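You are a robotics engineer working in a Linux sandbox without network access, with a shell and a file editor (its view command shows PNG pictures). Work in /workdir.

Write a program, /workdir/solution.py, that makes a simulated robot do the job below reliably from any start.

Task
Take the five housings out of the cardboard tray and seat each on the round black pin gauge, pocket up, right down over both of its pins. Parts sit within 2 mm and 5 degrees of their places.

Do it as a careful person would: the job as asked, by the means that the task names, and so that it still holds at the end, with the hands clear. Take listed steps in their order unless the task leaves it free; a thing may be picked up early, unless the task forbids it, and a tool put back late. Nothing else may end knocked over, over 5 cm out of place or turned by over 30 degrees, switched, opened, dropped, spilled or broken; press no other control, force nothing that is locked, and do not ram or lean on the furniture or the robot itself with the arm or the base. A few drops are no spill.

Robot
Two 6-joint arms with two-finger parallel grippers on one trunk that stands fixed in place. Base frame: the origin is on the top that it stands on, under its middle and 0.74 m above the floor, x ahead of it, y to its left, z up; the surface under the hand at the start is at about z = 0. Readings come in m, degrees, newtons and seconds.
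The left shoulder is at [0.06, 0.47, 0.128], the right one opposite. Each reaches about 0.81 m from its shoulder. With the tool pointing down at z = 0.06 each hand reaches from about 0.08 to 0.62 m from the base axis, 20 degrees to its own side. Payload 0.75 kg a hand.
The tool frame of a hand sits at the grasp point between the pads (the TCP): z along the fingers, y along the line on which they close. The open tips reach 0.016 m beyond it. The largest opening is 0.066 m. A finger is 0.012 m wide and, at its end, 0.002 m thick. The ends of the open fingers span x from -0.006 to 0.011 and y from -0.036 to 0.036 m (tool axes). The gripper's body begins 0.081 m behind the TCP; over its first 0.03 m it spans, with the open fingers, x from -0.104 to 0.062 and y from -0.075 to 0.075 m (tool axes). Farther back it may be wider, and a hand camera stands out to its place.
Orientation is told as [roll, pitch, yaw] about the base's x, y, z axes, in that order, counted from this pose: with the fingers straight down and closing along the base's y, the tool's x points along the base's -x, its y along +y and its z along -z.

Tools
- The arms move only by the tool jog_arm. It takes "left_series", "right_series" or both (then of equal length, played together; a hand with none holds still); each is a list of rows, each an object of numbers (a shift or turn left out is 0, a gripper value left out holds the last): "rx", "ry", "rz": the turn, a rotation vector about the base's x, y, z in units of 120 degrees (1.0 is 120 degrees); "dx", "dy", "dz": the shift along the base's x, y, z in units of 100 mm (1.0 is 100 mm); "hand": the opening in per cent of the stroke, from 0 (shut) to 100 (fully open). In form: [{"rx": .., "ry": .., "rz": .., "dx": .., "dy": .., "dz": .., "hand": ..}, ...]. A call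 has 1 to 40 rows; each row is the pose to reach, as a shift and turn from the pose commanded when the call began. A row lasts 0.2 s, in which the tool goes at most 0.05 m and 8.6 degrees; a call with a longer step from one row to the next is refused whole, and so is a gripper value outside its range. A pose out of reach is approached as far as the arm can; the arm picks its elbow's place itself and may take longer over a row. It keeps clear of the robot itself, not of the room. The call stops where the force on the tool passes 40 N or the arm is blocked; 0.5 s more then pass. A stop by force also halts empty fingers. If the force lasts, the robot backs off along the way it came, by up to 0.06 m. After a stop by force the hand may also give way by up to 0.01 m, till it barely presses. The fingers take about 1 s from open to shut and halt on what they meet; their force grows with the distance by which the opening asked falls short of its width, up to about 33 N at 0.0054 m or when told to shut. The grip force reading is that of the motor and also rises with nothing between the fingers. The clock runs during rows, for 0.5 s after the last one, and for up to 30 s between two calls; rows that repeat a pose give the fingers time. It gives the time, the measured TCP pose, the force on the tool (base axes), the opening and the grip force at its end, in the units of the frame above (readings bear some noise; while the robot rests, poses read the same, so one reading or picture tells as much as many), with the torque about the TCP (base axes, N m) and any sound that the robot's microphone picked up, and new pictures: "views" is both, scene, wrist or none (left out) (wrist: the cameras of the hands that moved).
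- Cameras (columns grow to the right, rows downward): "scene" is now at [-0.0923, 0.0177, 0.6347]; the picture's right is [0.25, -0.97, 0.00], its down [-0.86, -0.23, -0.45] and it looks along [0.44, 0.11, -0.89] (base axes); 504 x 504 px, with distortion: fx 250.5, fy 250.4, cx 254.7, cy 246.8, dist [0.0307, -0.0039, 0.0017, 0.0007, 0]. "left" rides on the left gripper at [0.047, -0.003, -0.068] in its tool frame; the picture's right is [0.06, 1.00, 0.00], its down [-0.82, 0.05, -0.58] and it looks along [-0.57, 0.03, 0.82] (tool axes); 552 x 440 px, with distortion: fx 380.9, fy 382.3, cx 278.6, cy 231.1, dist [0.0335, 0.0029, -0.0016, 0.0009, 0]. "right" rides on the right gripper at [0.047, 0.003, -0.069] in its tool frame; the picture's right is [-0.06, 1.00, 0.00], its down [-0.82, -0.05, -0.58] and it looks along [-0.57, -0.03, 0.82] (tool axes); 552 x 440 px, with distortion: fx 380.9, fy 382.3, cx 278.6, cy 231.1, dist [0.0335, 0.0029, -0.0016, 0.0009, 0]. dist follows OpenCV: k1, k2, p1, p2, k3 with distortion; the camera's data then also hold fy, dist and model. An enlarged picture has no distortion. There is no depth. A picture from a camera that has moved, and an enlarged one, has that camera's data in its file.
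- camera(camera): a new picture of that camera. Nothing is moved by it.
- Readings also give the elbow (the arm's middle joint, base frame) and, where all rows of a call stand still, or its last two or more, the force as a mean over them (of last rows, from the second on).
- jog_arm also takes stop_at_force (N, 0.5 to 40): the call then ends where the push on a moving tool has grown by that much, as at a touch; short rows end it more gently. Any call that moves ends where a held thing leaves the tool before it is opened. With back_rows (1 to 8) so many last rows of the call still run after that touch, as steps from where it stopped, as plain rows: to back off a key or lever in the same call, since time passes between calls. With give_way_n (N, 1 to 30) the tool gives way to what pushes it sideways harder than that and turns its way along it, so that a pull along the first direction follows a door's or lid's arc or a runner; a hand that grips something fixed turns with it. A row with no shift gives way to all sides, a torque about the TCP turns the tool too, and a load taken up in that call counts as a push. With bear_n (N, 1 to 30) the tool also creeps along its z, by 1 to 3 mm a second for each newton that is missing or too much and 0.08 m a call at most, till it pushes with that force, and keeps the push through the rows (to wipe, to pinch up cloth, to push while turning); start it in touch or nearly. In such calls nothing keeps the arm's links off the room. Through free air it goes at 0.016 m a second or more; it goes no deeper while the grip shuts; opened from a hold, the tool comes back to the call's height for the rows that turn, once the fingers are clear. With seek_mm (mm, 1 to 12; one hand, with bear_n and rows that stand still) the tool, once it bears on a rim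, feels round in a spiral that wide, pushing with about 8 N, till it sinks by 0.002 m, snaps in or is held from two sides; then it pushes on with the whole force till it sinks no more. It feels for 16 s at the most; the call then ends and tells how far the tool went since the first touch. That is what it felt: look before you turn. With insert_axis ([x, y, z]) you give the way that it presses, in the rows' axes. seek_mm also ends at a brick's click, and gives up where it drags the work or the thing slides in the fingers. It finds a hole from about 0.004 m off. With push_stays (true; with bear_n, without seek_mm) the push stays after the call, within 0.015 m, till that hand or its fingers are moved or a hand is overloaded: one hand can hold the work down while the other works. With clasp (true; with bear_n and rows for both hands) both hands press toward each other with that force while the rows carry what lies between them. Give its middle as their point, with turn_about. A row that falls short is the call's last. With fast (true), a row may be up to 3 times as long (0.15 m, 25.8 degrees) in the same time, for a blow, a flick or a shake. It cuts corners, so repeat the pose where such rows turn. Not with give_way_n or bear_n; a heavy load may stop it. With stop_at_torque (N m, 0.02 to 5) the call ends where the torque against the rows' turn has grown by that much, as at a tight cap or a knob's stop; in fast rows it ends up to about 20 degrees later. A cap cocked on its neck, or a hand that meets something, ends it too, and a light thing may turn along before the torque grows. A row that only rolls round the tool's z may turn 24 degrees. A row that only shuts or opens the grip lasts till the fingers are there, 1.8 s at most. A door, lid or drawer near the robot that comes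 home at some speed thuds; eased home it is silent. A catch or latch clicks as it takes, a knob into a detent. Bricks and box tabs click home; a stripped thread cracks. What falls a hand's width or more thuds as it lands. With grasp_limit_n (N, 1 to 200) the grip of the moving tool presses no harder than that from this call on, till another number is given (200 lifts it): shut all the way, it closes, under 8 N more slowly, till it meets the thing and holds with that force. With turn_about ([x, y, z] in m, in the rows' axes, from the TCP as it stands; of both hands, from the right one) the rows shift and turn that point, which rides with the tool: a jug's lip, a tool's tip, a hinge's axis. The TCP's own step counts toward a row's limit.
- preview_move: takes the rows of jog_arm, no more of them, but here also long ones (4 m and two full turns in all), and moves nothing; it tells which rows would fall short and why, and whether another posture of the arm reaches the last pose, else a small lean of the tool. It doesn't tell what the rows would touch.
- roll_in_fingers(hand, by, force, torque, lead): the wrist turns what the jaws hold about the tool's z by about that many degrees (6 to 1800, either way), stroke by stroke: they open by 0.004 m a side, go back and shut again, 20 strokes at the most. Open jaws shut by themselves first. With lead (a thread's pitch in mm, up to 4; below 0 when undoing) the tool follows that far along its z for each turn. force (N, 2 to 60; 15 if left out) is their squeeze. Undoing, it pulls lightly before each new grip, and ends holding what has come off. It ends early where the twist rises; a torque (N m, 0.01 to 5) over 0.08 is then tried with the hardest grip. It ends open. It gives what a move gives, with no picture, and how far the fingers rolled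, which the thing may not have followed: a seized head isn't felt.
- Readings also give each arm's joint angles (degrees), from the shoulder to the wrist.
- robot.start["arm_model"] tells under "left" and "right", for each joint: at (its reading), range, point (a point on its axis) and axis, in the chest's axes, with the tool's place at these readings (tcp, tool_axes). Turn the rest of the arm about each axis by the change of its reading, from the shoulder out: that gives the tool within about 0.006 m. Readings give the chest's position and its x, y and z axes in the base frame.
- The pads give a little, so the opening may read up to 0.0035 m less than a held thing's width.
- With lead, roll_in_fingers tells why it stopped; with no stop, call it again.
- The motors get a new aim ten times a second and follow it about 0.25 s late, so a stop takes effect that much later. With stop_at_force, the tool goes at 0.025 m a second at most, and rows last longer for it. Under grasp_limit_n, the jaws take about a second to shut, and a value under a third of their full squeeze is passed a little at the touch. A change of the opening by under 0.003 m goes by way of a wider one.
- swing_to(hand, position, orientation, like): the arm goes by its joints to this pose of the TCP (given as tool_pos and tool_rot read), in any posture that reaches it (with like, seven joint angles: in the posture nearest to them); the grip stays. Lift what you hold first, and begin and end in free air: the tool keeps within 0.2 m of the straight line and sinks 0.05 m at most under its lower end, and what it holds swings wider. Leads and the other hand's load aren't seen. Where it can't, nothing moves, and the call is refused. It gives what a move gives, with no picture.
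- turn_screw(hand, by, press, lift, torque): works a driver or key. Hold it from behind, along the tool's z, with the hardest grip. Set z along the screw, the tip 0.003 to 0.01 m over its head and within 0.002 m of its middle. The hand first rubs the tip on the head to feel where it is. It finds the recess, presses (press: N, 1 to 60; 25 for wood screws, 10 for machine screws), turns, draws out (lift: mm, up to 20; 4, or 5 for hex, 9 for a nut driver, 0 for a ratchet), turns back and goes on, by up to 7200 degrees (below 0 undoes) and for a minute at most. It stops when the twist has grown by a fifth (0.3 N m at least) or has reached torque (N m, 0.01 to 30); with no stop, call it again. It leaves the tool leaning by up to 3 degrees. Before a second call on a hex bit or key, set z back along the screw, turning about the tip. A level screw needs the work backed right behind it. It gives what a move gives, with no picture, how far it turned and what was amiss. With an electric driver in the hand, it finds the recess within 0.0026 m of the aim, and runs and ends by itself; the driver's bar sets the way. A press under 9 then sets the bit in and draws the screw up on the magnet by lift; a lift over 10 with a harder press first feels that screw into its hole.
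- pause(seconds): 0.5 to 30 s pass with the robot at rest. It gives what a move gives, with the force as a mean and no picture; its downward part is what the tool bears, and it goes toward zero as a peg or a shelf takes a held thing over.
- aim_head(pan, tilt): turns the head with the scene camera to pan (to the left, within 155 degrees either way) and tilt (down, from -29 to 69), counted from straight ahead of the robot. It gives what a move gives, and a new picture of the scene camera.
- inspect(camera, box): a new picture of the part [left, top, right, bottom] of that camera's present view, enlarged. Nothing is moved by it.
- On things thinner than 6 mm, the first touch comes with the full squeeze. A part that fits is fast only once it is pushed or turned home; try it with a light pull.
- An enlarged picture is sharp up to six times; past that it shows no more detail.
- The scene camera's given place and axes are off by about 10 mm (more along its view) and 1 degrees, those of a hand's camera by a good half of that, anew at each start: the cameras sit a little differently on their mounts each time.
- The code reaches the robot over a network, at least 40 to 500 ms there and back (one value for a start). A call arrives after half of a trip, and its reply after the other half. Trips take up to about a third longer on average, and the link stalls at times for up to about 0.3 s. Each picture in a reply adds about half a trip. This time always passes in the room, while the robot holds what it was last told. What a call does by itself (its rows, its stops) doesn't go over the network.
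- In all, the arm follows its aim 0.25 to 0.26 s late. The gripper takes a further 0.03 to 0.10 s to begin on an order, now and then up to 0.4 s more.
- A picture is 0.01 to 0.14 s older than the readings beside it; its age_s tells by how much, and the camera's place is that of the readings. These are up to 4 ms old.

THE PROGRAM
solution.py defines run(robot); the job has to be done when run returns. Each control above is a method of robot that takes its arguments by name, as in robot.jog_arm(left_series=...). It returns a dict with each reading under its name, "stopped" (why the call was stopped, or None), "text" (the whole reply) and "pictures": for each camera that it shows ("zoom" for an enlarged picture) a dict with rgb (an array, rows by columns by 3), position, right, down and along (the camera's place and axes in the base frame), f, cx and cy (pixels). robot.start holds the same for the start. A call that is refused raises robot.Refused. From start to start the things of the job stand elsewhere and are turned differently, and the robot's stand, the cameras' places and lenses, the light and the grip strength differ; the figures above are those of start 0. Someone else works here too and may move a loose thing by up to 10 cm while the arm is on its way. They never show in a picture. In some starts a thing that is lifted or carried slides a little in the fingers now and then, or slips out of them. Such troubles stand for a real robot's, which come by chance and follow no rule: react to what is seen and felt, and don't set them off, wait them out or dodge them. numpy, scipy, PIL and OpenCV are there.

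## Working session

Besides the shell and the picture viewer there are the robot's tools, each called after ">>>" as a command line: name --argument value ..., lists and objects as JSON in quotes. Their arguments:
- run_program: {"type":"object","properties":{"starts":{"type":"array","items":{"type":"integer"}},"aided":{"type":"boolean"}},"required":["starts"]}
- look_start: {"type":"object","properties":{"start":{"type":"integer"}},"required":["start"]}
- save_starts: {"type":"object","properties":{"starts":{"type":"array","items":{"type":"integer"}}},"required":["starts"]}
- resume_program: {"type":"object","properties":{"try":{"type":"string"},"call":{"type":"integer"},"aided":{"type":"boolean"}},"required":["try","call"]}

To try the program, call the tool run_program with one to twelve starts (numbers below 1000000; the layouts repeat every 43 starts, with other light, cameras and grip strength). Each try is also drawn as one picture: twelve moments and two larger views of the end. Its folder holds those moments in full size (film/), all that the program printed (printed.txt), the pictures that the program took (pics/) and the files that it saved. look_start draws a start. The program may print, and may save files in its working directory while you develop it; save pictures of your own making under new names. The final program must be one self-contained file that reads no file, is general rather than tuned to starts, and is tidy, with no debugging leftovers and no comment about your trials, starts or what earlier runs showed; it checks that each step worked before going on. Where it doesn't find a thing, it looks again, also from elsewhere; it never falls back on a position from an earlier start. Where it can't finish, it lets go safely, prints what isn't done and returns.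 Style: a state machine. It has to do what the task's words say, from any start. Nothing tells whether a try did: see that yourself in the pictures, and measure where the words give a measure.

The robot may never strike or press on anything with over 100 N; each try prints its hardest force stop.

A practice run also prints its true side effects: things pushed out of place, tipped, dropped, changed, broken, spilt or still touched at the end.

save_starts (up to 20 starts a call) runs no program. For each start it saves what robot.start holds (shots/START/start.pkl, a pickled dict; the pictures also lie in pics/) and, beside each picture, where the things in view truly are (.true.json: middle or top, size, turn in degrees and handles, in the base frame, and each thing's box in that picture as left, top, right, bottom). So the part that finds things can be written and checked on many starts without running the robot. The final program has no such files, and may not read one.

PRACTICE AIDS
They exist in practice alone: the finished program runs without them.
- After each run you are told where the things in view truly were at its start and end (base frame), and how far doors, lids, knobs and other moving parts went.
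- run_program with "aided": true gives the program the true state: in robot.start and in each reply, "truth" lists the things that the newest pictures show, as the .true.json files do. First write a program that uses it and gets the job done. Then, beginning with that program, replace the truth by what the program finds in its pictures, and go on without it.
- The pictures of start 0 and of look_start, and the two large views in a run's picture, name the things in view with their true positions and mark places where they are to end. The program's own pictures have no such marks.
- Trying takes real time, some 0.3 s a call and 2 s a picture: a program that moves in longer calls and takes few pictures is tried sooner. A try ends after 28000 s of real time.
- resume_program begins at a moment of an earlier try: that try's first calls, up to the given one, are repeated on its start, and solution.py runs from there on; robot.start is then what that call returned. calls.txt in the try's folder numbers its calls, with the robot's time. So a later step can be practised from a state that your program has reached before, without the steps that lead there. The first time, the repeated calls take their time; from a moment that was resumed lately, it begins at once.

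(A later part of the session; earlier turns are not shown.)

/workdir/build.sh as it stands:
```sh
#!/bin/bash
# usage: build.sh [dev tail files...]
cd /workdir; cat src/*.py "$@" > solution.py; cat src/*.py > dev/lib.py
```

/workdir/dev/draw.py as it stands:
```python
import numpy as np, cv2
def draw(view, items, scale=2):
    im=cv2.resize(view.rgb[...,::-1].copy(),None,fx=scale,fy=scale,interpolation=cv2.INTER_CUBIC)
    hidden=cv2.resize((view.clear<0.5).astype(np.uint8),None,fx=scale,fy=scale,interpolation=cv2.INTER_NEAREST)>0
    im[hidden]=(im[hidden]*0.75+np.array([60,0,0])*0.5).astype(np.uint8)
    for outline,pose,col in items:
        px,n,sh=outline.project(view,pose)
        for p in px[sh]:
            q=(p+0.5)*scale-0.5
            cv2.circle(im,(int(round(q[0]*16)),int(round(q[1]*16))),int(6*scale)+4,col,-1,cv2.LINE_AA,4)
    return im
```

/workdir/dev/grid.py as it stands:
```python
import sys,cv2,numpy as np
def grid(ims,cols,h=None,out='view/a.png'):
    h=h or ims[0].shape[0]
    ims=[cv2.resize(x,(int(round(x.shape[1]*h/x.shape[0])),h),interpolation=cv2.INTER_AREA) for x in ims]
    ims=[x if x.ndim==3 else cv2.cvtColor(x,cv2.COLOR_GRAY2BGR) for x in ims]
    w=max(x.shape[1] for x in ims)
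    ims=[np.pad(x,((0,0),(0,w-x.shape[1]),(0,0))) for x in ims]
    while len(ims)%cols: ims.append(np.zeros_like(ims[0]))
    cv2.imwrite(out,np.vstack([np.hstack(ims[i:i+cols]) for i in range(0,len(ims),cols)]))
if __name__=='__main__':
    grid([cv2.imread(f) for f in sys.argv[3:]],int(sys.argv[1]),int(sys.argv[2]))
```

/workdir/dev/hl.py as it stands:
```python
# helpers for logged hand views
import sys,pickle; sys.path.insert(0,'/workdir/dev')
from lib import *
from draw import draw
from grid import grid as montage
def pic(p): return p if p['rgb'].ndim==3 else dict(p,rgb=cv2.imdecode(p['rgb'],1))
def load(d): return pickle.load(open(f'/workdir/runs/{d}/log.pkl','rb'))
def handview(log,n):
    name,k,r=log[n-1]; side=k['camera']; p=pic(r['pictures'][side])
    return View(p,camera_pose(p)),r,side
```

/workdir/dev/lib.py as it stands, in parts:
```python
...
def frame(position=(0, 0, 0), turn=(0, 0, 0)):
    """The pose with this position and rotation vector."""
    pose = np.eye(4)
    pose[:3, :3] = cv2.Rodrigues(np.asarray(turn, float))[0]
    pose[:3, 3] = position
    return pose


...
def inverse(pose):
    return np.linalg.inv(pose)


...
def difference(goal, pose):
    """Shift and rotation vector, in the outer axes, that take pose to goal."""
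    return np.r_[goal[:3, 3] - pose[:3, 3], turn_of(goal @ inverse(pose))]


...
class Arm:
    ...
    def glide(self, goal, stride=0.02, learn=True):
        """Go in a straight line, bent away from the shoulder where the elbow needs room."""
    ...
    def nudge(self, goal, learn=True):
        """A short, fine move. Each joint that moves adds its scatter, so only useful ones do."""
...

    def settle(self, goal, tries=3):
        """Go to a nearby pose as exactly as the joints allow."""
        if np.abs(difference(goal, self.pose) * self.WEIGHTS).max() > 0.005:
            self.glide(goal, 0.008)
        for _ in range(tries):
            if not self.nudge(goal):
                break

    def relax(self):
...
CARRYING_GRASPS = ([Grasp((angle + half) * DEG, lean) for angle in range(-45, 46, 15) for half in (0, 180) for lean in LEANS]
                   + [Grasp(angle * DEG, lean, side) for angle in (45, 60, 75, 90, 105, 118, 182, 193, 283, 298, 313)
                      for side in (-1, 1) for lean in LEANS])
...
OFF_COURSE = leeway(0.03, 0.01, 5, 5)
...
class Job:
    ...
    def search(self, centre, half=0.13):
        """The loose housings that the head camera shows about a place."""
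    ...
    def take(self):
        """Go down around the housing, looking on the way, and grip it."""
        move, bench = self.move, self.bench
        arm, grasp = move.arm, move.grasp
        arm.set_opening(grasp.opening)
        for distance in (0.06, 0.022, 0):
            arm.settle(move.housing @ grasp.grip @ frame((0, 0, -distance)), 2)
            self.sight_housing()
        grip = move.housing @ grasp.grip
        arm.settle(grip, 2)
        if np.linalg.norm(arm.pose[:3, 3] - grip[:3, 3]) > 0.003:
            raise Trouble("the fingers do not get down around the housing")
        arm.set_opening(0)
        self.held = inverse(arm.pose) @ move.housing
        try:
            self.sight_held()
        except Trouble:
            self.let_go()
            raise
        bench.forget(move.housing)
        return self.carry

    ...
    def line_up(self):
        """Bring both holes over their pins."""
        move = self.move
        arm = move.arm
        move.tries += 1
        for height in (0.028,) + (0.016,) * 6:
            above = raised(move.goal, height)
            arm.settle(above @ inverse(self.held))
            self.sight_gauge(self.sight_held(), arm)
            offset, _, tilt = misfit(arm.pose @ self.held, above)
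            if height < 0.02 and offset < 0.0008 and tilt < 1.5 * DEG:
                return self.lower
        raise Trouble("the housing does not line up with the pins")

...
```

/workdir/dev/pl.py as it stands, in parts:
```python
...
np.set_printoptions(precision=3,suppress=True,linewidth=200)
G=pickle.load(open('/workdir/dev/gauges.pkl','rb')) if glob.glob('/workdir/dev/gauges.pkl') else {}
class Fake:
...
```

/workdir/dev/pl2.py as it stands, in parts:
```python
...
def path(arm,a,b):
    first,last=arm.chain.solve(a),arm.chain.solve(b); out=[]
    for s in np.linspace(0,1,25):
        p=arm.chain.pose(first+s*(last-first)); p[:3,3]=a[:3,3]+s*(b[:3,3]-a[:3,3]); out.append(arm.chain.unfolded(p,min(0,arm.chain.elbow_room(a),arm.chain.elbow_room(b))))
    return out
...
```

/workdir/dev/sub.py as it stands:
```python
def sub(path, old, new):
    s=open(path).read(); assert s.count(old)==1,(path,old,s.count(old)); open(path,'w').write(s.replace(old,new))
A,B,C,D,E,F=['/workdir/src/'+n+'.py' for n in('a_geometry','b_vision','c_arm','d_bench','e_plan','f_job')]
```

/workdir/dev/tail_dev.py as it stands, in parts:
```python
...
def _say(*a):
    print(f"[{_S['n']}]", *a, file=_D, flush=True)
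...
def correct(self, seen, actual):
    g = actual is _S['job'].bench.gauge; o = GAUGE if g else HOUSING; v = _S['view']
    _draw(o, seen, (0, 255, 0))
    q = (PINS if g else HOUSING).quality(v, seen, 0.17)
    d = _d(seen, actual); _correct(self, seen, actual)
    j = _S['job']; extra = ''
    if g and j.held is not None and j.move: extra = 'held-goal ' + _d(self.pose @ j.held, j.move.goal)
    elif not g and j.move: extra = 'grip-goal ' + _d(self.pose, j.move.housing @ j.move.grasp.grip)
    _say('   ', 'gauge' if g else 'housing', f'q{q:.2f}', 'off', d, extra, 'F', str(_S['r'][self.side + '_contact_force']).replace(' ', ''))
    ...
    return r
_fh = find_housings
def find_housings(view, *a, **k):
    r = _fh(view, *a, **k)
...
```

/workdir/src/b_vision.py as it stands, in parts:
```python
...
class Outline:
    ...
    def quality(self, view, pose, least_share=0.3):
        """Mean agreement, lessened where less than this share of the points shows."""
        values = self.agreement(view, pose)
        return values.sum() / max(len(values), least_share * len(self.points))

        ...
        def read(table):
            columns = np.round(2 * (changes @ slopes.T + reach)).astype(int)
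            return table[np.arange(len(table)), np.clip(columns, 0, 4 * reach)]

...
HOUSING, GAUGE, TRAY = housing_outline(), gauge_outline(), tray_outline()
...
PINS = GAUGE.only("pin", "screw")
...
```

```bash
cd /workdir && cat > /tmp/ed.py <<'EOF'
import sys; sys.path.insert(0,'/workdir/dev')
from sub import *
sub(C,'''    def settle(self, goal, tries=3):
        """Go to a nearby pose as exactly as the joints allow."""
        if np.abs(difference(goal, self.pose) * self.WEIGHTS).max() > 0.005:
            self.glide(goal, 0.008)
        for _ in range(tries):
            if not self.nudge(goal):
                break
''','''    def off(self, goal):
        """How far the grip is from a pose, with height and turns weighed as level lengths."""
        return np.abs(difference(goal, self.pose) * self.WEIGHTS).max()

    def settle(self, goal, tolerance):
        """Go to a nearby pose, to within this tolerance if the joints allow."""
        if self.off(goal) > 0.005:
            self.glide(goal, 0.008)
        for _ in range(3):
            if self.off(goal) < tolerance or not self.nudge(goal):
                break
''')
sub(F,'''        for distance in (0.06, 0.022, 0):
            arm.settle(move.housing @ grasp.grip @ frame((0, 0, -distance)), 2)
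''','''        for distance, tolerance in ((0.06, 0.002), (0.022, 0.0006), (0, 0.0008)):
            arm.settle(move.housing @ grasp.grip @ frame((0, 0, -distance)), tolerance)
''')
sub(F,'''        arm.settle(grip, 2)
''','''        arm.settle(grip, 0.0008)
''')
sub(F,'''            arm.settle(above @ inverse(self.held))
''','''            arm.settle(above @ inverse(self.held), 0.001 if height > 0.02 else 0.0002)
''')
sub(E,'(45, 60, 75, 90, 105, 118, 182, 193, 283, 298, 313)','(45, 60, 75, 90, 102, 113, 187, 194, 288, 300, 313)')
EOF
python3 /tmp/ed.py && ./build.sh dev/tail_dev.py && cd dev && (python3 pl.py $(seq 0 2 42) > /tmp/o0 & python3 pl.py $(seq 1 2 42) > /tmp/o1; wait); cat /tmp/o0 /tmp/o1 | sort -n | grep "STUCK\|([0-5],"; cd ..; cat > dev/st.py <<'EOF'
# summary of a batch: python3 dev/st.py 016
import sys,glob,re,numpy as np
tot={}
for d in sorted(glob.glob(f'/workdir/runs/{sys.argv[1]}_*/diag.txt')):
    L=open(d).read().splitlines(); c=lambda s: sum(bool(re.search(s,l)) for l in L)
    gq=[float(m.group(1)) for l in L for m in [re.search(r'gauge q([\d.]+)',l)] if m]
    hq=[float(m.group(1)) for l in L for m in [re.search(r'(?:housing|held) q([\d.]+)',l)] if m]
    sq=[float(m.group(1)) for l in L for m in [re.search(r'station q([-\d.]+)',l)] if m]
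    print(d.split('/')[-2],'moves',c(r'\] +move'),'take',c(r'\] take'),'lineup',c(r'\] line_up'),'check',c(r'\] check'),'sweep',c(r'\] sweep'),'aside',c(r'\] put_aside'),'trouble',c('TROUBLE'),'slides',c('weak/wide'),'minq g',min(gq,default=0),'h',min(hq,default=0),'st',min(sq,default=0),L[-1].split('] ')[-1])
EOF
python3 dev/st.py 016
```

```text
5: g[ 0.214 -0.251]  rp(8,e324) S lp(8,e167) S ld(12,e132) S lp(7,e58) S lp15(4,e19) S
7: g[ 0.238 -0.218]  S ld(12,e161) S ld(11,e83) S lp(8,e99) S lp(4,e2) S
9: g[ 0.13  -0.245]  S lp(8,e163) S ld(11,e95) S ld15(8,e45) S lp15(4,e23) S
31: g[ 0.337 -0.233]  ld(11,e164) S ld(10,e198) S ld15(5,e161) S ld(11,e107) S ld15(8,e79) S
33: g[ 0.325 -0.185]  ld(11,e177) S ld(12,e143) S ld(11,e73) S lp(5,e87) S ld15(9,e72) S
38: g[ 0.226 -0.233]  rp(8,e325) S lp(8,e148) S ld(12,e170) S ld(12,e74) S lp15(4,e23) S
41: g[ 0.235 -0.23 ]  rd(12,e321) S ld(3,e207) S ld(12,e112) S ld(12,e94) S ld(10,e4) S
016_start45 moves 12 take 10 lineup 5 check 5 sweep 0 aside 0 trouble 0 slides 0 minq g 0.37 h 0.76 st 0.84 END cpu 109 patience 48 placed 5 t 826.4
016_start46 moves 13 take 10 lineup 6 check 5 sweep 0 aside 0 trouble 0 slides 0 minq g 0.5 h 0.79 st 0.86 END cpu 108 patience 47 placed 5 t 928.5
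016_start47 moves 14 take 13 lineup 5 check 5 sweep 0 aside 0 trouble 2 slides 1 minq g 0.22 h 0.75 st 0.85 END cpu 123 patience 44 placed 5 t 984.4
016_start48 moves 11 take 10 lineup 5 check 5 sweep 0 aside 0 trouble 0 slides 0 minq g 0.4 h 0.81 st 0.85 END cpu 95 patience 49 placed 5 t 860.1
016_start49 moves 11 take 10 lineup 5 check 5 sweep 0 aside 0 trouble 0 slides 0 minq g 0.3 h 0.77 st 0.85 END cpu 102 patience 49 placed 5 t 905.3
016_start50 moves 15 take 9 lineup 6 check 5 sweep 0 aside 0 trouble 0 slides 0 minq g 0.33 h 0.83 st 0.84 END cpu 104 patience 45 placed 5 t 892.1
016_start52 moves 12 take 11 lineup 5 check 5 sweep 0 aside 0 trouble 2 slides 1 minq g 0.45 h 0.78 st 0.79 END cpu 97 patience 46 placed 5 t 972.4
016_start54 moves 11 take 10 lineup 5 check 5 sweep 0 aside 0 trouble 0 slides 0 minq g 0.57 h 0.75 st 0.85 END cpu 100 patience 49 placed 5 t 812.7
016_start55 moves 12 take 10 lineup 5 check 5 sweep 0 aside 0 trouble 1 slides 0 minq g 0.5 h 0.73 st 0.83 END cpu 104 patience 47 placed 5 t 1016.6
016_start79 moves 13 take 12 lineup 5 check 5 sweep 0 aside 0 trouble 1 slides 1 minq g 0.53 h 0.76 st 0.85 END cpu 105 patience 46 placed 5 t 927.9
016_start81 moves 12 take 10 lineup 5 check 5 sweep 0 aside 0 trouble 0 slides 0 minq g 0.49 h 0.74 st 0.84 END cpu 97 patience 48 placed 5 t 893.3
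016_start84 moves 13 take 11 lineup 5 check 5 sweep 0 aside 0 trouble 1 slides 0 minq g 0.46 h 0.74 st 0.84 END cpu 106 patience 46 placed 5 t 906.6
```

```bash
cd /workdir && python3 - <<'EOF'
import sys; sys.path.insert(0,'/workdir/dev')
from sub import *
T='/workdir/dev/tail_dev.py'
sub(T,"    q = (PINS if g else HOUSING).quality(v, seen, 0.17)\n","    q = max(_S.pop('gq')) if g else HOUSING.quality(v, seen, 0.17)\n")
sub(T,"_fh = find_housings\n","""_mg = measure_gauge
def measure_gauge(view, pose, stations, slack):
    r = _mg(view, pose, stations, slack); _S.setdefault('gq', []).append(r.quality)
    if slack is OFF_COURSE: _say('    gauge-wide', np.round(_S['gq'], 2).tolist())
    return r
_fh = find_housings
""")
EOF
./build.sh dev/tail_dev.py && python3 -c "import solution" && du -sh runs && df -h /workdir | tail -1
```

```text
2.9G	runs
/dev/vda        252G  4.8G   77G   6% /
```

>>> run_program --starts '[51,53,56,58,59,61,62,63,64,65,66,67]' --aided false

```text
start 51: the program ran to its end; ended at 843 s after 399 calls; force stops 0; side effects: none; picture: runs/017_start51/film.png
truly, at the start (base frame, m): deburred housing middle [0.276, 0.311, 0.012], turned -6.0 degrees; deburred housing middle [0.371, 0.302, 0.012], turned -80.0 degrees; deburred housing middle [0.329, 0.195, 0.012], turned -170.0 degrees; deburred housing middle [0.418, 0.113, 0.012], turned 165.0 degrees; deburred housing middle [0.361, -0.013, 0.012], turned 11.0 degrees; tagged cardboard tray middle [0.334, 0.174, 0.026], turned 14.0 degrees; gauging leaflet middle [0.66, -0.05, 0.133], turned -92.0 degrees
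truly, at the end (base frame, m): deburred housing middle [0.349, -0.178, 0.027], turned -108.0 degrees; deburred housing middle [0.39, -0.235, 0.027], turned 180.0 degrees; deburred housing middle [0.282, -0.2, 0.027], turned -36.0 degrees; deburred housing middle [0.349, -0.292, 0.027], turned 108.0 degrees; deburred housing middle [0.282, -0.27, 0.027], turned 36.0 degrees; tagged cardboard tray middle [0.334, 0.174, 0.026], turned 14.0 degrees
take: the fingers do not get down around the housing
All housings are seated.

start 53: the program ran to its end; ended at 1878 s after 901 calls; force stops 0; side effects: none; picture: runs/017_start53/film.png
truly, at the start (base frame, m): deburred housing middle [0.188, 0.251, 0.012], turned -10.0 degrees; deburred housing middle [0.318, 0.221, 0.012], turned 165.0 degrees; deburred housing middle [0.244, 0.144, 0.012], turned 84.0 degrees; deburred housing middle [0.327, 0.071, 0.012], turned 144.0 degrees; deburred housing middle [0.259, -0.039, 0.012], turned -3.0 degrees; gauging leaflet middle [0.584, -0.06, 0.133], turned -83.0 degrees; tagged cardboard tray middle [0.282, 0.138, 0.026], turned 14.0 degrees
truly, at the end (base frame, m): deburred housing middle [0.39, -0.235, 0.027], turned -180.0 degrees; deburred housing middle [0.282, -0.2, 0.027], turned -36.0 degrees; deburred housing middle [0.227, 0.101, 0.024], turned 72.0 degrees; deburred housing middle [0.349, -0.292, 0.027], turned 108.0 degrees; deburred housing middle [0.282, -0.27, 0.027], turned 36.0 degrees; tagged cardboard tray middle [0.282, 0.138, 0.026], turned 14.0 degrees
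carry: the left arm stopped: stopped in row 11 (left hand): the held thing left the tool; the commanded pose is now the measured one
carry: the left arm stopped: stopped in row 10 (left hand): the held thing left the tool; the commanded pose is now the measured one
approach: the housing is not where it was
sweep: a housing is missing
approach: the housing is not where it was
choose: no housing can be reached
choose: no housing can be reached
choose: no housing can be reached
Not done: 1 of the 5 housings not seated.

start 56: the program ran to its end; ended at 721 s after 381 calls; force stops 0; side effects: none; picture: runs/017_start56/film.png
truly, at the start (base frame, m): deburred housing middle [0.251, 0.293, 0.012], turned 116.0 degrees; deburred housing middle [0.334, 0.196, 0.012], turned -74.0 degrees; deburred housing middle [0.224, 0.075, 0.012], turned -112.0 degrees; deburred housing middle [0.354, 0.062, 0.012], turned -41.0 degrees; deburred housing middle [0.238, -0.032, 0.012], turned 96.0 degrees; gauging leaflet middle [0.559, -0.128, 0.133], turned -94.0 degrees; tagged cardboard tray middle [0.267, 0.139, 0.026], turned 10.0 degrees
truly, at the end (base frame, m): deburred housing middle [0.349, -0.178, 0.027], turned -108.0 degrees; deburred housing middle [0.39, -0.235, 0.027], turned -180.0 degrees; deburred housing middle [0.282, -0.199, 0.027], turned -36.0 degrees; deburred housing middle [0.349, -0.292, 0.027], turned 108.0 degrees; deburred housing middle [0.282, -0.271, 0.027], turned 36.0 degrees; tagged cardboard tray middle [0.268, 0.138, 0.026], turned 10.0 degrees; gauging leaflet middle [0.559, -0.128, 0.133], turned -94.0 degrees
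All housings are seated.

start 58: the program ran to its end; ended at 924 s after 402 calls; force stops 0; side effects: none; picture: runs/017_start58/film.png
truly, at the start (base frame, m): deburred housing middle [0.252, 0.346, 0.012], turned 9.0 degrees; deburred housing middle [0.394, 0.239, 0.012], turned -40.0 degrees; deburred housing middle [0.288, 0.203, 0.012], turned 78.0 degrees; deburred housing middle [0.376, 0.106, 0.012], turned 103.0 degrees; deburred housing middle [0.286, 0.004, 0.012], turned -151.0 degrees; tagged cardboard tray middle [0.325, 0.194, 0.026], turned 8.0 degrees; gauging leaflet middle [0.599, -0.109, 0.133], turned -96.0 degrees
truly, at the end (base frame, m): deburred housing middle [0.349, -0.178, 0.027], turned -108.0 degrees; deburred housing middle [0.39, -0.235, 0.027], turned -180.0 degrees; deburred housing middle [0.282, -0.2, 0.027], turned -36.0 degrees; deburred housing middle [0.349, -0.292, 0.027], turned 108.0 degrees; deburred housing middle [0.282, -0.27, 0.027], turned 36.0 degrees; tagged cardboard tray middle [0.326, 0.194, 0.026], turned 8.0 degrees
All housings are seated.

start 59: the program ran to its end; ended at 762 s after 403 calls; force stops 0; side effects: none; picture: runs/017_start59/film.png
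truly, at the start (base frame, m): deburred housing middle [0.189, 0.258, 0.012], turned -5.0 degrees; deburred housing middle [0.296, 0.188, 0.012], turned -102.0 degrees; deburred housing middle [0.205, 0.138, 0.012], turned -102.0 degrees; deburred housing middle [0.352, 0.0, 0.012], turned -44.0 degrees; deburred housing middle [0.258, -0.055, 0.012], turned -63.0 degrees; tagged cardboard tray middle [0.281, 0.115, 0.026], turned 13.0 degrees; gauging leaflet middle [0.613, -0.059, 0.133], turned -93.0 degrees
truly, at the end (base frame, m): deburred housing middle [0.349, -0.178, 0.027], turned -108.0 degrees; deburred housing middle [0.39, -0.235, 0.027], turned 180.0 degrees; deburred housing middle [0.282, -0.2, 0.027], turned -36.0 degrees; deburred housing middle [0.282, -0.27, 0.027], turned 36.0 degrees; deburred housing middle [0.348, -0.292, 0.027], turned 108.0 degrees; tagged cardboard tray middle [0.281, 0.115, 0.026], turned 13.0 degrees
carry: the left arm stopped: stopped in row 12 (left hand): the held thing left the tool; the commanded pose is now the measured one
carry: the right arm stopped: stopped in row 10 (right hand): the held thing left the tool; the commanded pose is now the measured one
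All housings are seated.

start 61: the program ran to its end; ended at 912 s after 452 calls; force stops 0; side effects: none; picture: runs/017_start61/film.png
truly, at the start (base frame, m): deburred housing middle [0.307, 0.313, 0.012], turned 93.0 degrees; deburred housing middle [0.403, 0.195, 0.012], turned -98.0 degrees; deburred housing middle [0.326, 0.18, 0.012], turned 62.0 degrees; deburred housing middle [0.375, 0.081, 0.012], turned 122.0 degrees; deburred housing middle [0.313, 0.017, 0.012], turned 2.0 degrees; tagged cardboard tray middle [0.359, 0.161, 0.026], turned -8.0 degrees; gauging leaflet middle [0.651, -0.036, 0.133], turned -90.0 degrees
truly, at the end (base frame, m): deburred housing middle [0.349, -0.178, 0.027], turned -108.0 degrees; deburred housing middle [0.39, -0.235, 0.027], turned -180.0 degrees; deburred housing middle [0.282, -0.2, 0.027], turned -36.0 degrees; deburred housing middle [0.349, -0.292, 0.027], turned 108.0 degrees; deburred housing middle [0.282, -0.27, 0.027], turned 36.0 degrees; tagged cardboard tray middle [0.359, 0.161, 0.026], turned -8.0 degrees
carry: the right arm stopped: stopped in row 12 (right hand): the held thing left the tool; the commanded pose is now the measured one
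take: the housing is no longer where it was
carry: the right arm stopped: stopped in row 15 (right hand): the held thing left the tool; the commanded pose is now the measured one
All housings are seated.

start 62: the program ran to its end; ended at 1006 s after 488 calls; force stops 0; side effects: none; picture: runs/017_start62/film.png
truly, at the start (base frame, m): deburred housing middle [0.353, 0.302, 0.012], turned 48.0 degrees; deburred housing middle [0.421, 0.202, 0.012], turned 73.0 degrees; deburred housing middle [0.29, 0.169, 0.012], turned -67.0 degrees; deburred housing middle [0.4, 0.118, 0.012], turned 85.0 degrees; deburred housing middle [0.364, 0.02, 0.012], turned -10.0 degrees; tagged cardboard tray middle [0.36, 0.186, 0.026], turned -12.0 degrees; gauging leaflet middle [0.65, -0.035, 0.133], turned -91.0 degrees
truly, at the end (base frame, m): deburred housing middle [0.349, -0.178, 0.027], turned -108.0 degrees; deburred housing middle [0.39, -0.235, 0.027], turned -180.0 degrees; deburred housing middle [0.282, -0.2, 0.027], turned -36.0 degrees; deburred housing middle [0.349, -0.292, 0.027], turned 108.0 degrees; deburred housing middle [0.281, -0.27, 0.027], turned 36.0 degrees; tagged cardboard tray middle [0.36, 0.186, 0.026], turned -12.0 degrees
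carry: the right arm stopped: stopped in row 13 (right hand): the held thing left the tool; the commanded pose is now the measured one
carry: the right arm stopped: stopped in row 12 (right hand): the held thing left the tool; the commanded pose is now the measured one
carry: the left arm stopped: stopped in row 10 (left hand): the held thing left the tool; the commanded pose is now the measured one
take: the housing is no longer where it was
All housings are seated.

start 63: the program ran to its end; ended at 873 s after 446 calls; force stops 0; side effects: none; picture: runs/017_start63/film.png
truly, at the start (base frame, m): deburred housing middle [0.311, 0.315, 0.012], turned 0.0 degrees; deburred housing middle [0.424, 0.225, 0.012], turned 17.0 degrees; deburred housing middle [0.298, 0.139, 0.012], turned -85.0 degrees; deburred housing middle [0.408, 0.074, 0.012], turned 139.0 degrees; deburred housing middle [0.387, -0.038, 0.012], turned -61.0 degrees; tagged cardboard tray middle [0.37, 0.146, 0.026], turned 9.0 degrees; gauging leaflet middle [0.651, -0.126, 0.133], turned -86.0 degrees
truly, at the end (base frame, m): deburred housing middle [0.349, -0.178, 0.027], turned -108.0 degrees; deburred housing middle [0.39, -0.235, 0.027], turned -179.0 degrees; deburred housing middle [0.282, -0.2, 0.027], turned -36.0 degrees; deburred housing middle [0.349, -0.292, 0.027], turned 108.0 degrees; deburred housing middle [0.282, -0.27, 0.027], turned 36.0 degrees; tagged cardboard tray middle [0.37, 0.146, 0.026], turned 9.0 degrees
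take: the housing is no longer where it was
carry: the right arm stopped: stopped in row 14 (right hand): the held thing left the tool; the commanded pose is now the measured one
carry: the right arm stopped: stopped in row 13 (right hand): the held thing left the tool; the commanded pose is now the measured one
All housings are seated.

start 64: the program ran to its end; ended at 1110 s after 493 calls; force stops 0; side effects: none; picture: runs/017_start64/film.png
truly, at the start (base frame, m): deburred housing middle [0.244, 0.282, 0.012], turned 1.0 degrees; deburred housing middle [0.335, 0.209, 0.012], turned -120.0 degrees; deburred housing middle [0.264, 0.162, 0.012], turned 65.0 degrees; deburred housing middle [0.349, 0.088, 0.012], turned 88.0 degrees; deburred housing middle [0.22, -0.005, 0.012], turned -48.0 degrees; gauging leaflet middle [0.574, -0.043, 0.133], turned -91.0 degrees; tagged cardboard tray middle [0.298, 0.144, 0.026], turned -5.0 degrees
truly, at the end (base frame, m): deburred housing middle [0.349, -0.178, 0.027], turned -108.0 degrees; deburred housing middle [0.39, -0.235, 0.027], turned -180.0 degrees; deburred housing middle [0.282, -0.2, 0.027], turned -36.0 degrees; deburred housing middle [0.349, -0.292, 0.027], turned 108.0 degrees; deburred housing middle [0.282, -0.27, 0.027], turned 36.0 degrees; tagged cardboard tray middle [0.298, 0.143, 0.026], turned -5.0 degrees
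carry: the left arm stopped: stopped in row 13 (left hand): the held thing left the tool; the commanded pose is now the measured one
carry: the right arm stopped: stopped in row 12 (right hand): the held thing left the tool; the commanded pose is now the measured one
carry: the left arm stopped: stopped in row 11 (left hand): the held thing left the tool; the commanded pose is now the measured one
All housings are seated.

start 65: the program ran to its end; ended at 1812 s after 896 calls; force stops 0; side effects: none; picture: runs/017_start65/film.png
truly, at the start (base frame, m): deburred housing middle [0.213, 0.277, 0.012], turned -53.0 degrees; deburred housing middle [0.301, 0.2, 0.012], turned -87.0 degrees; deburred housing middle [0.219, 0.18, 0.012], turned 62.0 degrees; deburred housing middle [0.267, 0.081, 0.012], turned 122.0 degrees; deburred housing middle [0.169, -0.009, 0.012], turned -9.0 degrees; tagged cardboard tray middle [0.251, 0.161, 0.026], turned -8.0 degrees; gauging leaflet middle [0.568, -0.074, 0.133], turned -83.0 degrees
truly, at the end (base frame, m): deburred housing middle [0.213, 0.277, 0.012], turned -53.0 degrees; deburred housing middle [0.259, 0.024, 0.012], turned 106.0 degrees; deburred housing middle [0.254, -0.038, 0.025], turned 29.0 degrees; deburred housing middle [0.349, -0.292, 0.027], turned 108.0 degrees; deburred housing middle [0.282, -0.27, 0.027], turned 36.0 degrees; tagged cardboard tray middle [0.252, 0.16, 0.026], turned -8.0 degrees
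take: the housing is no longer where it was
carry: the right arm stopped: stopped in row 14 (right hand): the held thing left the tool; the commanded pose is now the measured one
carry: the right arm stopped: stopped in row 12 (right hand): the held thing left the tool; the commanded pose is now the measured one
carry: the right arm stopped: stopped in row 15 (right hand): the held thing left the tool; the commanded pose is now the measured one
approach: the housing is not where it was
approach: the housing is not where it was
approach: the housing is not where it was
approach: the housing is not where it was
approach: the housing is not where it was
approach: the housing is not where it was
approach: the housing is not where it was
approach: the housing is not where it was
approach: the housing is not where it was
approach: the housing is not where it was
approach: the housing is not where it was
approach: the housing is not where it was
approach: the housing is not where it was
approach: the housing is not where it was
approach: the housing is not where it was
approach: the housing is not where it was
approach: the housing is not where it was
approach: the housing is not where it was
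approach: the housing is not where it was
approach: the housing is not where it was
approach: the housing is not where it was
Not done: 3 of the 5 housings not seated.

start 66: the program ran to its end; ended at 788 s after 387 calls; force stops 0; side effects: none; picture: runs/017_start66/film.png
truly, at the start (base frame, m): deburred housing middle [0.244, 0.335, 0.012], turned 23.0 degrees; deburred housing middle [0.318, 0.245, 0.012], turned -112.0 degrees; deburred housing middle [0.237, 0.182, 0.012], turned 101.0 degrees; deburred housing middle [0.335, 0.059, 0.012], turned -125.0 degrees; deburred housing middle [0.223, 0.01, 0.012], turned -91.0 degrees; gauging leaflet middle [0.572, -0.166, 0.133], turned -96.0 degrees; tagged cardboard tray middle [0.29, 0.176, 0.026], turned 3.0 degrees
truly, at the end (base frame, m): deburred housing middle [0.348, -0.178, 0.027], turned -107.0 degrees; deburred housing middle [0.39, -0.235, 0.027], turned -180.0 degrees; deburred housing middle [0.282, -0.2, 0.027], turned -36.0 degrees; deburred housing middle [0.349, -0.292, 0.027], turned 108.0 degrees; deburred housing middle [0.282, -0.27, 0.027], turned 36.0 degrees; tagged cardboard tray middle [0.29, 0.175, 0.026], turned 3.0 degrees; gauging leaflet middle [0.572, -0.166, 0.133], turned -96.0 degrees
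All housings are seated.

start 67: the program ran to its end; ended at 750 s after 357 calls; force stops 0; side effects: none; picture: runs/017_start67/film.png
truly, at the start (base frame, m): deburred housing middle [0.282, 0.294, 0.012], turned 84.0 degrees; deburred housing middle [0.31, 0.182, 0.012], turned -116.0 degrees; deburred housing middle [0.215, 0.162, 0.012], turned -17.0 degrees; deburred housing middle [0.303, 0.038, 0.012], turned 129.0 degrees; deburred housing middle [0.249, -0.033, 0.012], turned 9.0 degrees; tagged cardboard tray middle [0.277, 0.115, 0.026], turned -1.0 degrees; gauging leaflet middle [0.596, -0.102, 0.133], turned -86.0 degrees
truly, at the end (base frame, m): deburred housing middle [0.349, -0.178, 0.027], turned -108.0 degrees; deburred housing middle [0.39, -0.235, 0.027], turned -180.0 degrees; deburred housing middle [0.282, -0.2, 0.027], turned -36.0 degrees; deburred housing middle [0.349, -0.292, 0.027], turned 108.0 degrees; deburred housing middle [0.282, -0.27, 0.027], turned 36.0 degrees; tagged cardboard tray middle [0.278, 0.115, 0.026], turned -1.0 degrees
take: the housing is no longer where it was
All housings are seated.
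```

```bash
cd /workdir; python3 dev/st.py 017 | cut -c1-150; for s in 53 65; do echo == $s; grep -n "TROUBLE\|sweep\|enter\|found\|loose" runs/017_start$s/diag.txt | cut -c1-170 | awk '/left the tool/{f=1} f' | head -24; done; ls runs/017_start53 runs/017_start53/film
```

```text
017_start51 moves 12 take 11 lineup 5 check 5 sweep 0 aside 0 trouble 1 slides 0 minq g 0.68 h 0.74 st 0.85 END cpu 103 patience 47 placed 5 t 841.4
017_start53 moves 19 take 12 lineup 5 check 5 sweep 8 aside 0 trouble 8 slides 0 minq g 0.67 h 0.78 st -0.18 END cpu 329 patience 0 placed 4 t 1878.1
017_start56 moves 10 take 10 lineup 5 check 5 sweep 0 aside 0 trouble 0 slides 0 minq g 0.68 h 0.77 st 0.85 END cpu 97 patience 50 placed 5 t 720.6
017_start58 moves 12 take 10 lineup 5 check 5 sweep 0 aside 0 trouble 0 slides 0 minq g 0.67 h 0.74 st 0.85 END cpu 99 patience 48 placed 5 t 922.3
017_start59 moves 13 take 11 lineup 5 check 5 sweep 0 aside 0 trouble 2 slides 0 minq g 0.73 h 0.76 st 0.84 END cpu 102 patience 45 placed 5 t 761.6
017_start61 moves 19 take 13 lineup 5 check 5 sweep 0 aside 0 trouble 3 slides 1 minq g 0.66 h 0.75 st 0.84 END cpu 120 patience 38 placed 5 t 911.1
017_start62 moves 16 take 15 lineup 5 check 5 sweep 0 aside 0 trouble 4 slides 2 minq g 0.65 h 0.68 st 0.84 END cpu 134 patience 40 placed 5 t 1005.1
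017_start63 moves 15 take 13 lineup 5 check 5 sweep 0 aside 0 trouble 3 slides 1 minq g 0.7 h 0.73 st 0.85 END cpu 115 patience 42 placed 5 t 872.7
017_start64 moves 15 take 14 lineup 5 check 5 sweep 0 aside 0 trouble 3 slides 0 minq g 0.67 h 0.79 st 0.85 END cpu 125 patience 42 placed 5 t 1108.5
017_start65 moves 35 take 10 lineup 2 check 2 sweep 22 aside 0 trouble 25 slides 1 minq g 0.63 h 0.79 st 0.83 END cpu 477 patience 0 placed 2 t 1812.1
017_start66 moves 12 take 10 lineup 5 check 5 sweep 0 aside 0 trouble 0 slides 0 minq g 0.67 h 0.77 st 0.85 END cpu 101 patience 48 placed 5 t 787.0
017_start67 moves 11 take 10 lineup 5 check 5 sweep 0 aside 0 trouble 1 slides 1 minq g 0.69 h 0.74 st 0.84 END cpu 95 patience 48 placed 5 t 749.2
== 53
126:[186] TROUBLE carry Trouble('the left arm stopped: stopped in row 11 (left hand): the held thing left the tool; the commanded pose is now the measured one') | truth 
131:[194]    loose (177.9,239.9,3.0 y-9.7 t0.0) (323.1,208.1,3.0 y165.2 t0.0) (233.2,117.5,3.0 y83.6 t0.0) placed [3, 4]
135:[197]     found ['(232.0,117.6,2.6 y83.6 t1.6) q0.87']
145:[210] TROUBLE carry Trouble('the left arm stopped: stopped in row 10 (left hand): the held thing left the tool; the commanded pose is now the measured one') | truth 
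150:[235]    loose (178.0,240.0,3.0 y-9.7 t0.0) (323.1,207.9,3.0 y165.1 t0.0) placed [3, 4]
151:[235] sweep t=409
152:[238]     found []
153:[242]     found []
154:[245]     found []
155:[247]     found ['(323.3,208.1,3.7 y165.1 t0.2) q0.87']
156:[250]     found []
157:[252]     found []
158:[255]     found []
159:[258]     found []
160:[261]     found ['(326.9,205.8,4.9 y165.0 t1.1) q0.73']
161:[264]     found []
162:[266]     found ['(277.4,-282.3,18.6 y36.3 t0.5) q0.87']
163:[269]     found []
164:[272]     found ['(354.4,-306.5,17.3 y107.6 t4.7) q0.88']
165:[275]     found []
166:[277]     found []
167:[280]     found ['(380.4,-290.6,-10.3 y107.7 t6.5) q0.69']
168:[280]     enter (380.4,-290.6,-10.3 y107.7 t6.5) [27.2,15.9,-27.8,3.7,-5.4,-0.9]
172:[282]     found []
== 65
35:[43] TROUBLE carry Trouble('the right arm stopped: stopped in row 14 (right hand): the held thing left the tool; the commanded pose is now the measured one') | truth 
38:[51]    loose (297.4,212.0,3.0 y-88.2 t0.0) (206.5,287.9,3.0 y-53.9 t0.0) (212.1,178.1,3.0 y61.5 t0.0) (211.6,-14.3,3.0 y-10.4 t0.0) (267.5,79.3,3.0 y121.5 t0.0) place
42:[54]     found ['(211.7,-13.5,4.9 y-10.1 t1.3) q0.86']
54:[80]    loose (297.4,212.0,3.0 y-88.2 t0.0) (212.0,178.1,3.0 y61.4 t0.0) (206.5,287.8,3.0 y-54.0 t0.0) (267.5,79.2,3.0 y121.4 t0.0) (139.1,-166.2,0.0 y29.5 t0.0) place
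58:[83]     found ['(141.8,-168.2,0.7 y29.4 t0.9) q0.88']
86:[114]     enter (268.1,-266.9,17.2 y35.5 t0.2) [0.3,0.4,-0.3,-0.2,-0.0,0.0]
89:[120]    loose (297.4,212.0,3.0 y-88.1 t0.0) (212.0,178.1,3.0 y61.5 t0.0) (206.5,287.8,3.0 y-53.9 t0.0) (267.5,79.3,3.0 y121.4 t0.0) placed [3]
93:[123]     found ['(265.0,86.0,3.3 y124.2 t5.1) q0.84']
98:[127]     found ['(267.7,80.3,2.4 y121.3 t0.5) q0.84']
111:[154]    loose (297.4,211.9,3.0 y-88.2 t0.0) (260.2,19.9,3.0 y105.9 t0.0) (206.5,287.8,3.0 y-53.6 t0.0) (212.1,178.0,3.0 y61.5 t0.0) placed [3]
115:[157]     found ['(253.6,21.4,1.6 y106.4 t2.1) q0.89']
120:[161]     found ['(260.0,19.5,2.5 y105.9 t0.6) q0.90']
129:[177] TROUBLE carry Trouble('the right arm stopped: stopped in row 12 (right hand): the held thing left the tool; the commanded pose is now the measured one') | truth
133:[186]    loose (297.4,211.9,3.0 y-88.2 t0.0) (261.2,16.1,3.0 y104.4 t0.0) (206.5,287.8,3.0 y-53.6 t0.0) (212.1,178.0,3.0 y61.5 t0.0) placed [3]
137:[189]     found ['(261.1,15.9,3.3 y104.7 t1.0) q0.89']
163:[224]     enter (343.2,-292.6,17.6 y107.7 t0.7) [0.1,0.1,0.1,-0.5,0.5,0.3]
167:[229]    loose (297.4,211.9,3.0 y-88.2 t0.0) (206.5,287.8,3.0 y-53.6 t0.0) (212.1,178.0,3.0 y61.6 t0.0) placed [3, 4]
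171:[232]     found ['(209.6,176.2,2.6 y61.4 t0.9) q0.85']
185:[258]    loose (297.5,211.7,3.0 y-88.3 t0.0) (257.4,18.2,3.0 y104.8 t0.0) (206.7,287.6,3.0 y-53.7 t0.0) placed [3, 4]
189:[261]     found ['(250.8,18.1,1.3 y105.6 t2.3) q0.90']
194:[265]     found ['(257.3,18.0,3.0 y104.7 t0.5) q0.89']
204:[280] TROUBLE carry Trouble('the right arm stopped: stopped in row 15 (right hand): the held thing left the tool; the commanded pose is now the measured one') | truth
209:[305]    loose (297.4,211.7,3.0 y-88.0 t0.0) (206.7,287.6,3.0 y-53.7 t0.0) placed [3, 4]
210:[305] sweep t=620
runs/017_start53:
calls.txt
diag.txt
film
film.png
log.pkl
ov
pics
printed.txt
solution.py
views.pkl

runs/017_start53/film:
00_0s.png
01_67s.png
02_145s.png
03_279s.png
04_491s.png
05_682s.png
06_935s.png
07_1148s.png
08_1395s.png
09_1521s.png
10_1694s.png
11_1878s.png
```

```bash
cd /workdir && sed -n 173,400p runs/017_start53/diag.txt | grep -v "found \[\]\|station q0.[78]\|held q\|gauge q\|housing q" | grep -v "\] \(choose\|approach\|take\|carry\|set_down\|survey\|line_up\|lower\|release\|check\|recover\) " | cut -c1-150 | head -40; sed -n 211,222p runs/017_start65/diag.txt | cut -c1-150; cd dev; python3 - <<'EOF'
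from hl import *
ims=[]
for run,n0,hand in (('017_start53',210,(238,242)),('017_start65',280,(308,311))):
    st,log=load(run)
    z=[(n+1,pic(r['pictures']['zoom'])) for n,(name,k,r) in enumerate(log) if name=='inspect' and n>n0][1]
    ims.append(z[1]['rgb'][...,::-1])
    import os
    fs=sorted(f for f in os.listdir(f'/workdir/runs/{run}/ov') if int(f[:4])>n0)[:2]
    ims+= [cv2.imread(f'/workdir/runs/{run}/ov/{f}') for f in fs]; print(z[0],fs)
montage(ims,3,440,'/workdir/view/a.png')
EOF
```

```text
[282] TROUBLE approach Trouble('the housing is not where it was') | truth 
[305]    loose (178.0,239.9,3.0 y-9.7 t0.0) (323.1,207.9,3.0 y165.1 t0.0) placed [3, 4]
[305] sweep t=577
[315]     found ['(323.4,207.8,3.7 y165.1 t0.2) q0.86']
[329]     found ['(326.6,205.7,4.8 y165.0 t1.3) q0.75']
[334]     found ['(279.8,-280.3,19.0 y34.4 t0.9) q0.86']
[340]     found ['(354.0,-303.0,18.0 y105.8 t4.1) q0.88']
[354]     found ['(360.7,-293.3,-2.4 y104.0 t4.9) q0.64']
[354]     enter (360.7,-293.3,-2.4 y104.0 t4.9) [7.5,13.2,-19.9,4.5,-1.9,-4.5]
[354]    move left (323.1,207.9,3.0 y165.1 t0.0) diam 210 0 merit 11.4 -> (310.0,0.0,3.0 y60.0 t0.0) None
[357]     found ['(324.5,206.3,3.2 y165.3 t0.7) q0.90']
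[399]    loose (178.0,239.6,3.0 y-9.8 t0.0) (314.9,0.1,3.0 y60.2 t0.0) placed [3, 4]
[399] sweep t=790
[401]     found ['(320.8,6.8,2.7 y57.9 t0.6) q0.86']
[403]     found ['(321.3,5.3,4.0 y57.9 t1.7) q0.86']
[424]     found ['(279.9,-280.2,19.4 y34.4 t1.0) q0.86']
[426]     found ['(354.8,-300.5,-4.6 y-134.0 t7.0) q0.59']
[426]     enter (354.8,-300.5,-4.6 y-134.0 t7.0) [1.6,6.0,-22.1,7.3,-4.2,117.2]
[426]    move right (354.8,-300.5,-4.6 y-134.0 t7.0) diam 195 -15 merit 0.1 -> (160.0,-160.0,0.0 y120.0 t0.0) None
[428]     found ['(349.5,-301.8,15.3 y107.2 t1.0) q0.87']
[428]     enter (349.5,-301.8,15.3 y107.2 t1.0) [-3.6,4.7,-2.2,-0.8,0.7,-1.4]
[428]    move right (349.5,-301.8,15.3 y107.2 t1.0) diam 195 0 merit 1.6 -> (160.0,-160.0,0.0 y90.0 t0.0) None
[431]     found ['(352.8,-302.8,19.2 y106.6 t0.6) q0.83']
[454]     station q-0.18 [1.5,-0.5,-0.2,0.5,0.5,0.0]
[472]    loose (178.0,239.6,3.0 y-9.8 t0.0) (314.9,0.1,3.0 y60.2 t0.0) (161.7,-169.2,0.0 y90.8 t0.0) placed [3]
[472] sweep t=956
[475]     found ['(166.5,-161.4,0.8 y88.7 t1.2) q0.85']
[477]     found ['(166.0,-161.3,1.8 y88.6 t0.9) q0.84']
[479]     found ['(164.1,-158.3,-6.7 y88.8 t0.8) q0.85']
[481]     found ['(172.2,-162.1,-1.2 y88.6 t1.6) q0.80']
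[483]     found ['(279.9,-280.2,19.2 y34.4 t0.8) q0.87']
[485]     found ['(321.7,5.3,3.8 y57.8 t1.9) q0.85']
[517] TROUBLE sweep Trouble('a housing is missing') | truth 
[523]    loose (183.1,240.8,3.0 y-9.7 t0.0) (320.2,1.1,3.0 y60.2 t0.0) (167.0,-168.2,0.0 y90.8 t0.0) placed [3]
[523]    move right (167.0,-168.2,0.0 y90.8 t0.0) diam 0 0 merit 11.8 -> (353.2,-306.5,17.5 y108.6 t0.0) 4
[525]     found ['(164.5,-160.5,0.0 y88.8 t0.9) q0.88']
[527]    move right (167.0,-168.2,0.0 y90.8 t0.0) diam 0 0 merit 11.8 -> (353.2,-306.5,17.5 y108.6 t0.0) 4
[529]     found ['(167.1,-167.9,0.4 y90.8 t1.2) q0.88']
[561]     enter (353.2,-306.3,17.4 y108.7 t0.3) [0.0,0.2,-0.1,-0.2,0.2,0.1]
[567]    loose (183.1,240.8,3.0 y-9.7 t0.0) (320.2,1.1,3.0 y60.2 t0.0) placed [3, 4]
[308]     found []
[310]     found []
[314]     found []
[317]     found []
[319]     found []
[321]     found ['(266.8,-269.6,17.4 y35.8 t0.8) q0.86', '(354.2,-288.7,0.7 y108.1 t5.6) q0.72']
[321]     enter (354.2,-288.7,0.7 y108.1 t5.6) [11.1,3.9,-16.8,3.4,-4.5,0.7]
[321] choose t=689
[321]    move left (297.4,211.7,3.0 y-88.0 t0.0) diam 45 0 merit 9.8 -> (260.0,20.0,3.0 y105.0 t0.0) None
[321] approach t=689
[324]     found ['(297.8,216.1,3.9 y-88.1 t1.3) q0.87']
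[324]     housing q0.87 off [0.4,4.4,0.9,-0.3,1.2,-0.1] grip-goal [-10.0,1.6,99.8,-0.0,-2.0,0.1] F [1.1,-2.5,0.1]
218 ['0238.jpg', '0242.jpg']
288 ['0308.jpg', '0310.jpg']
```

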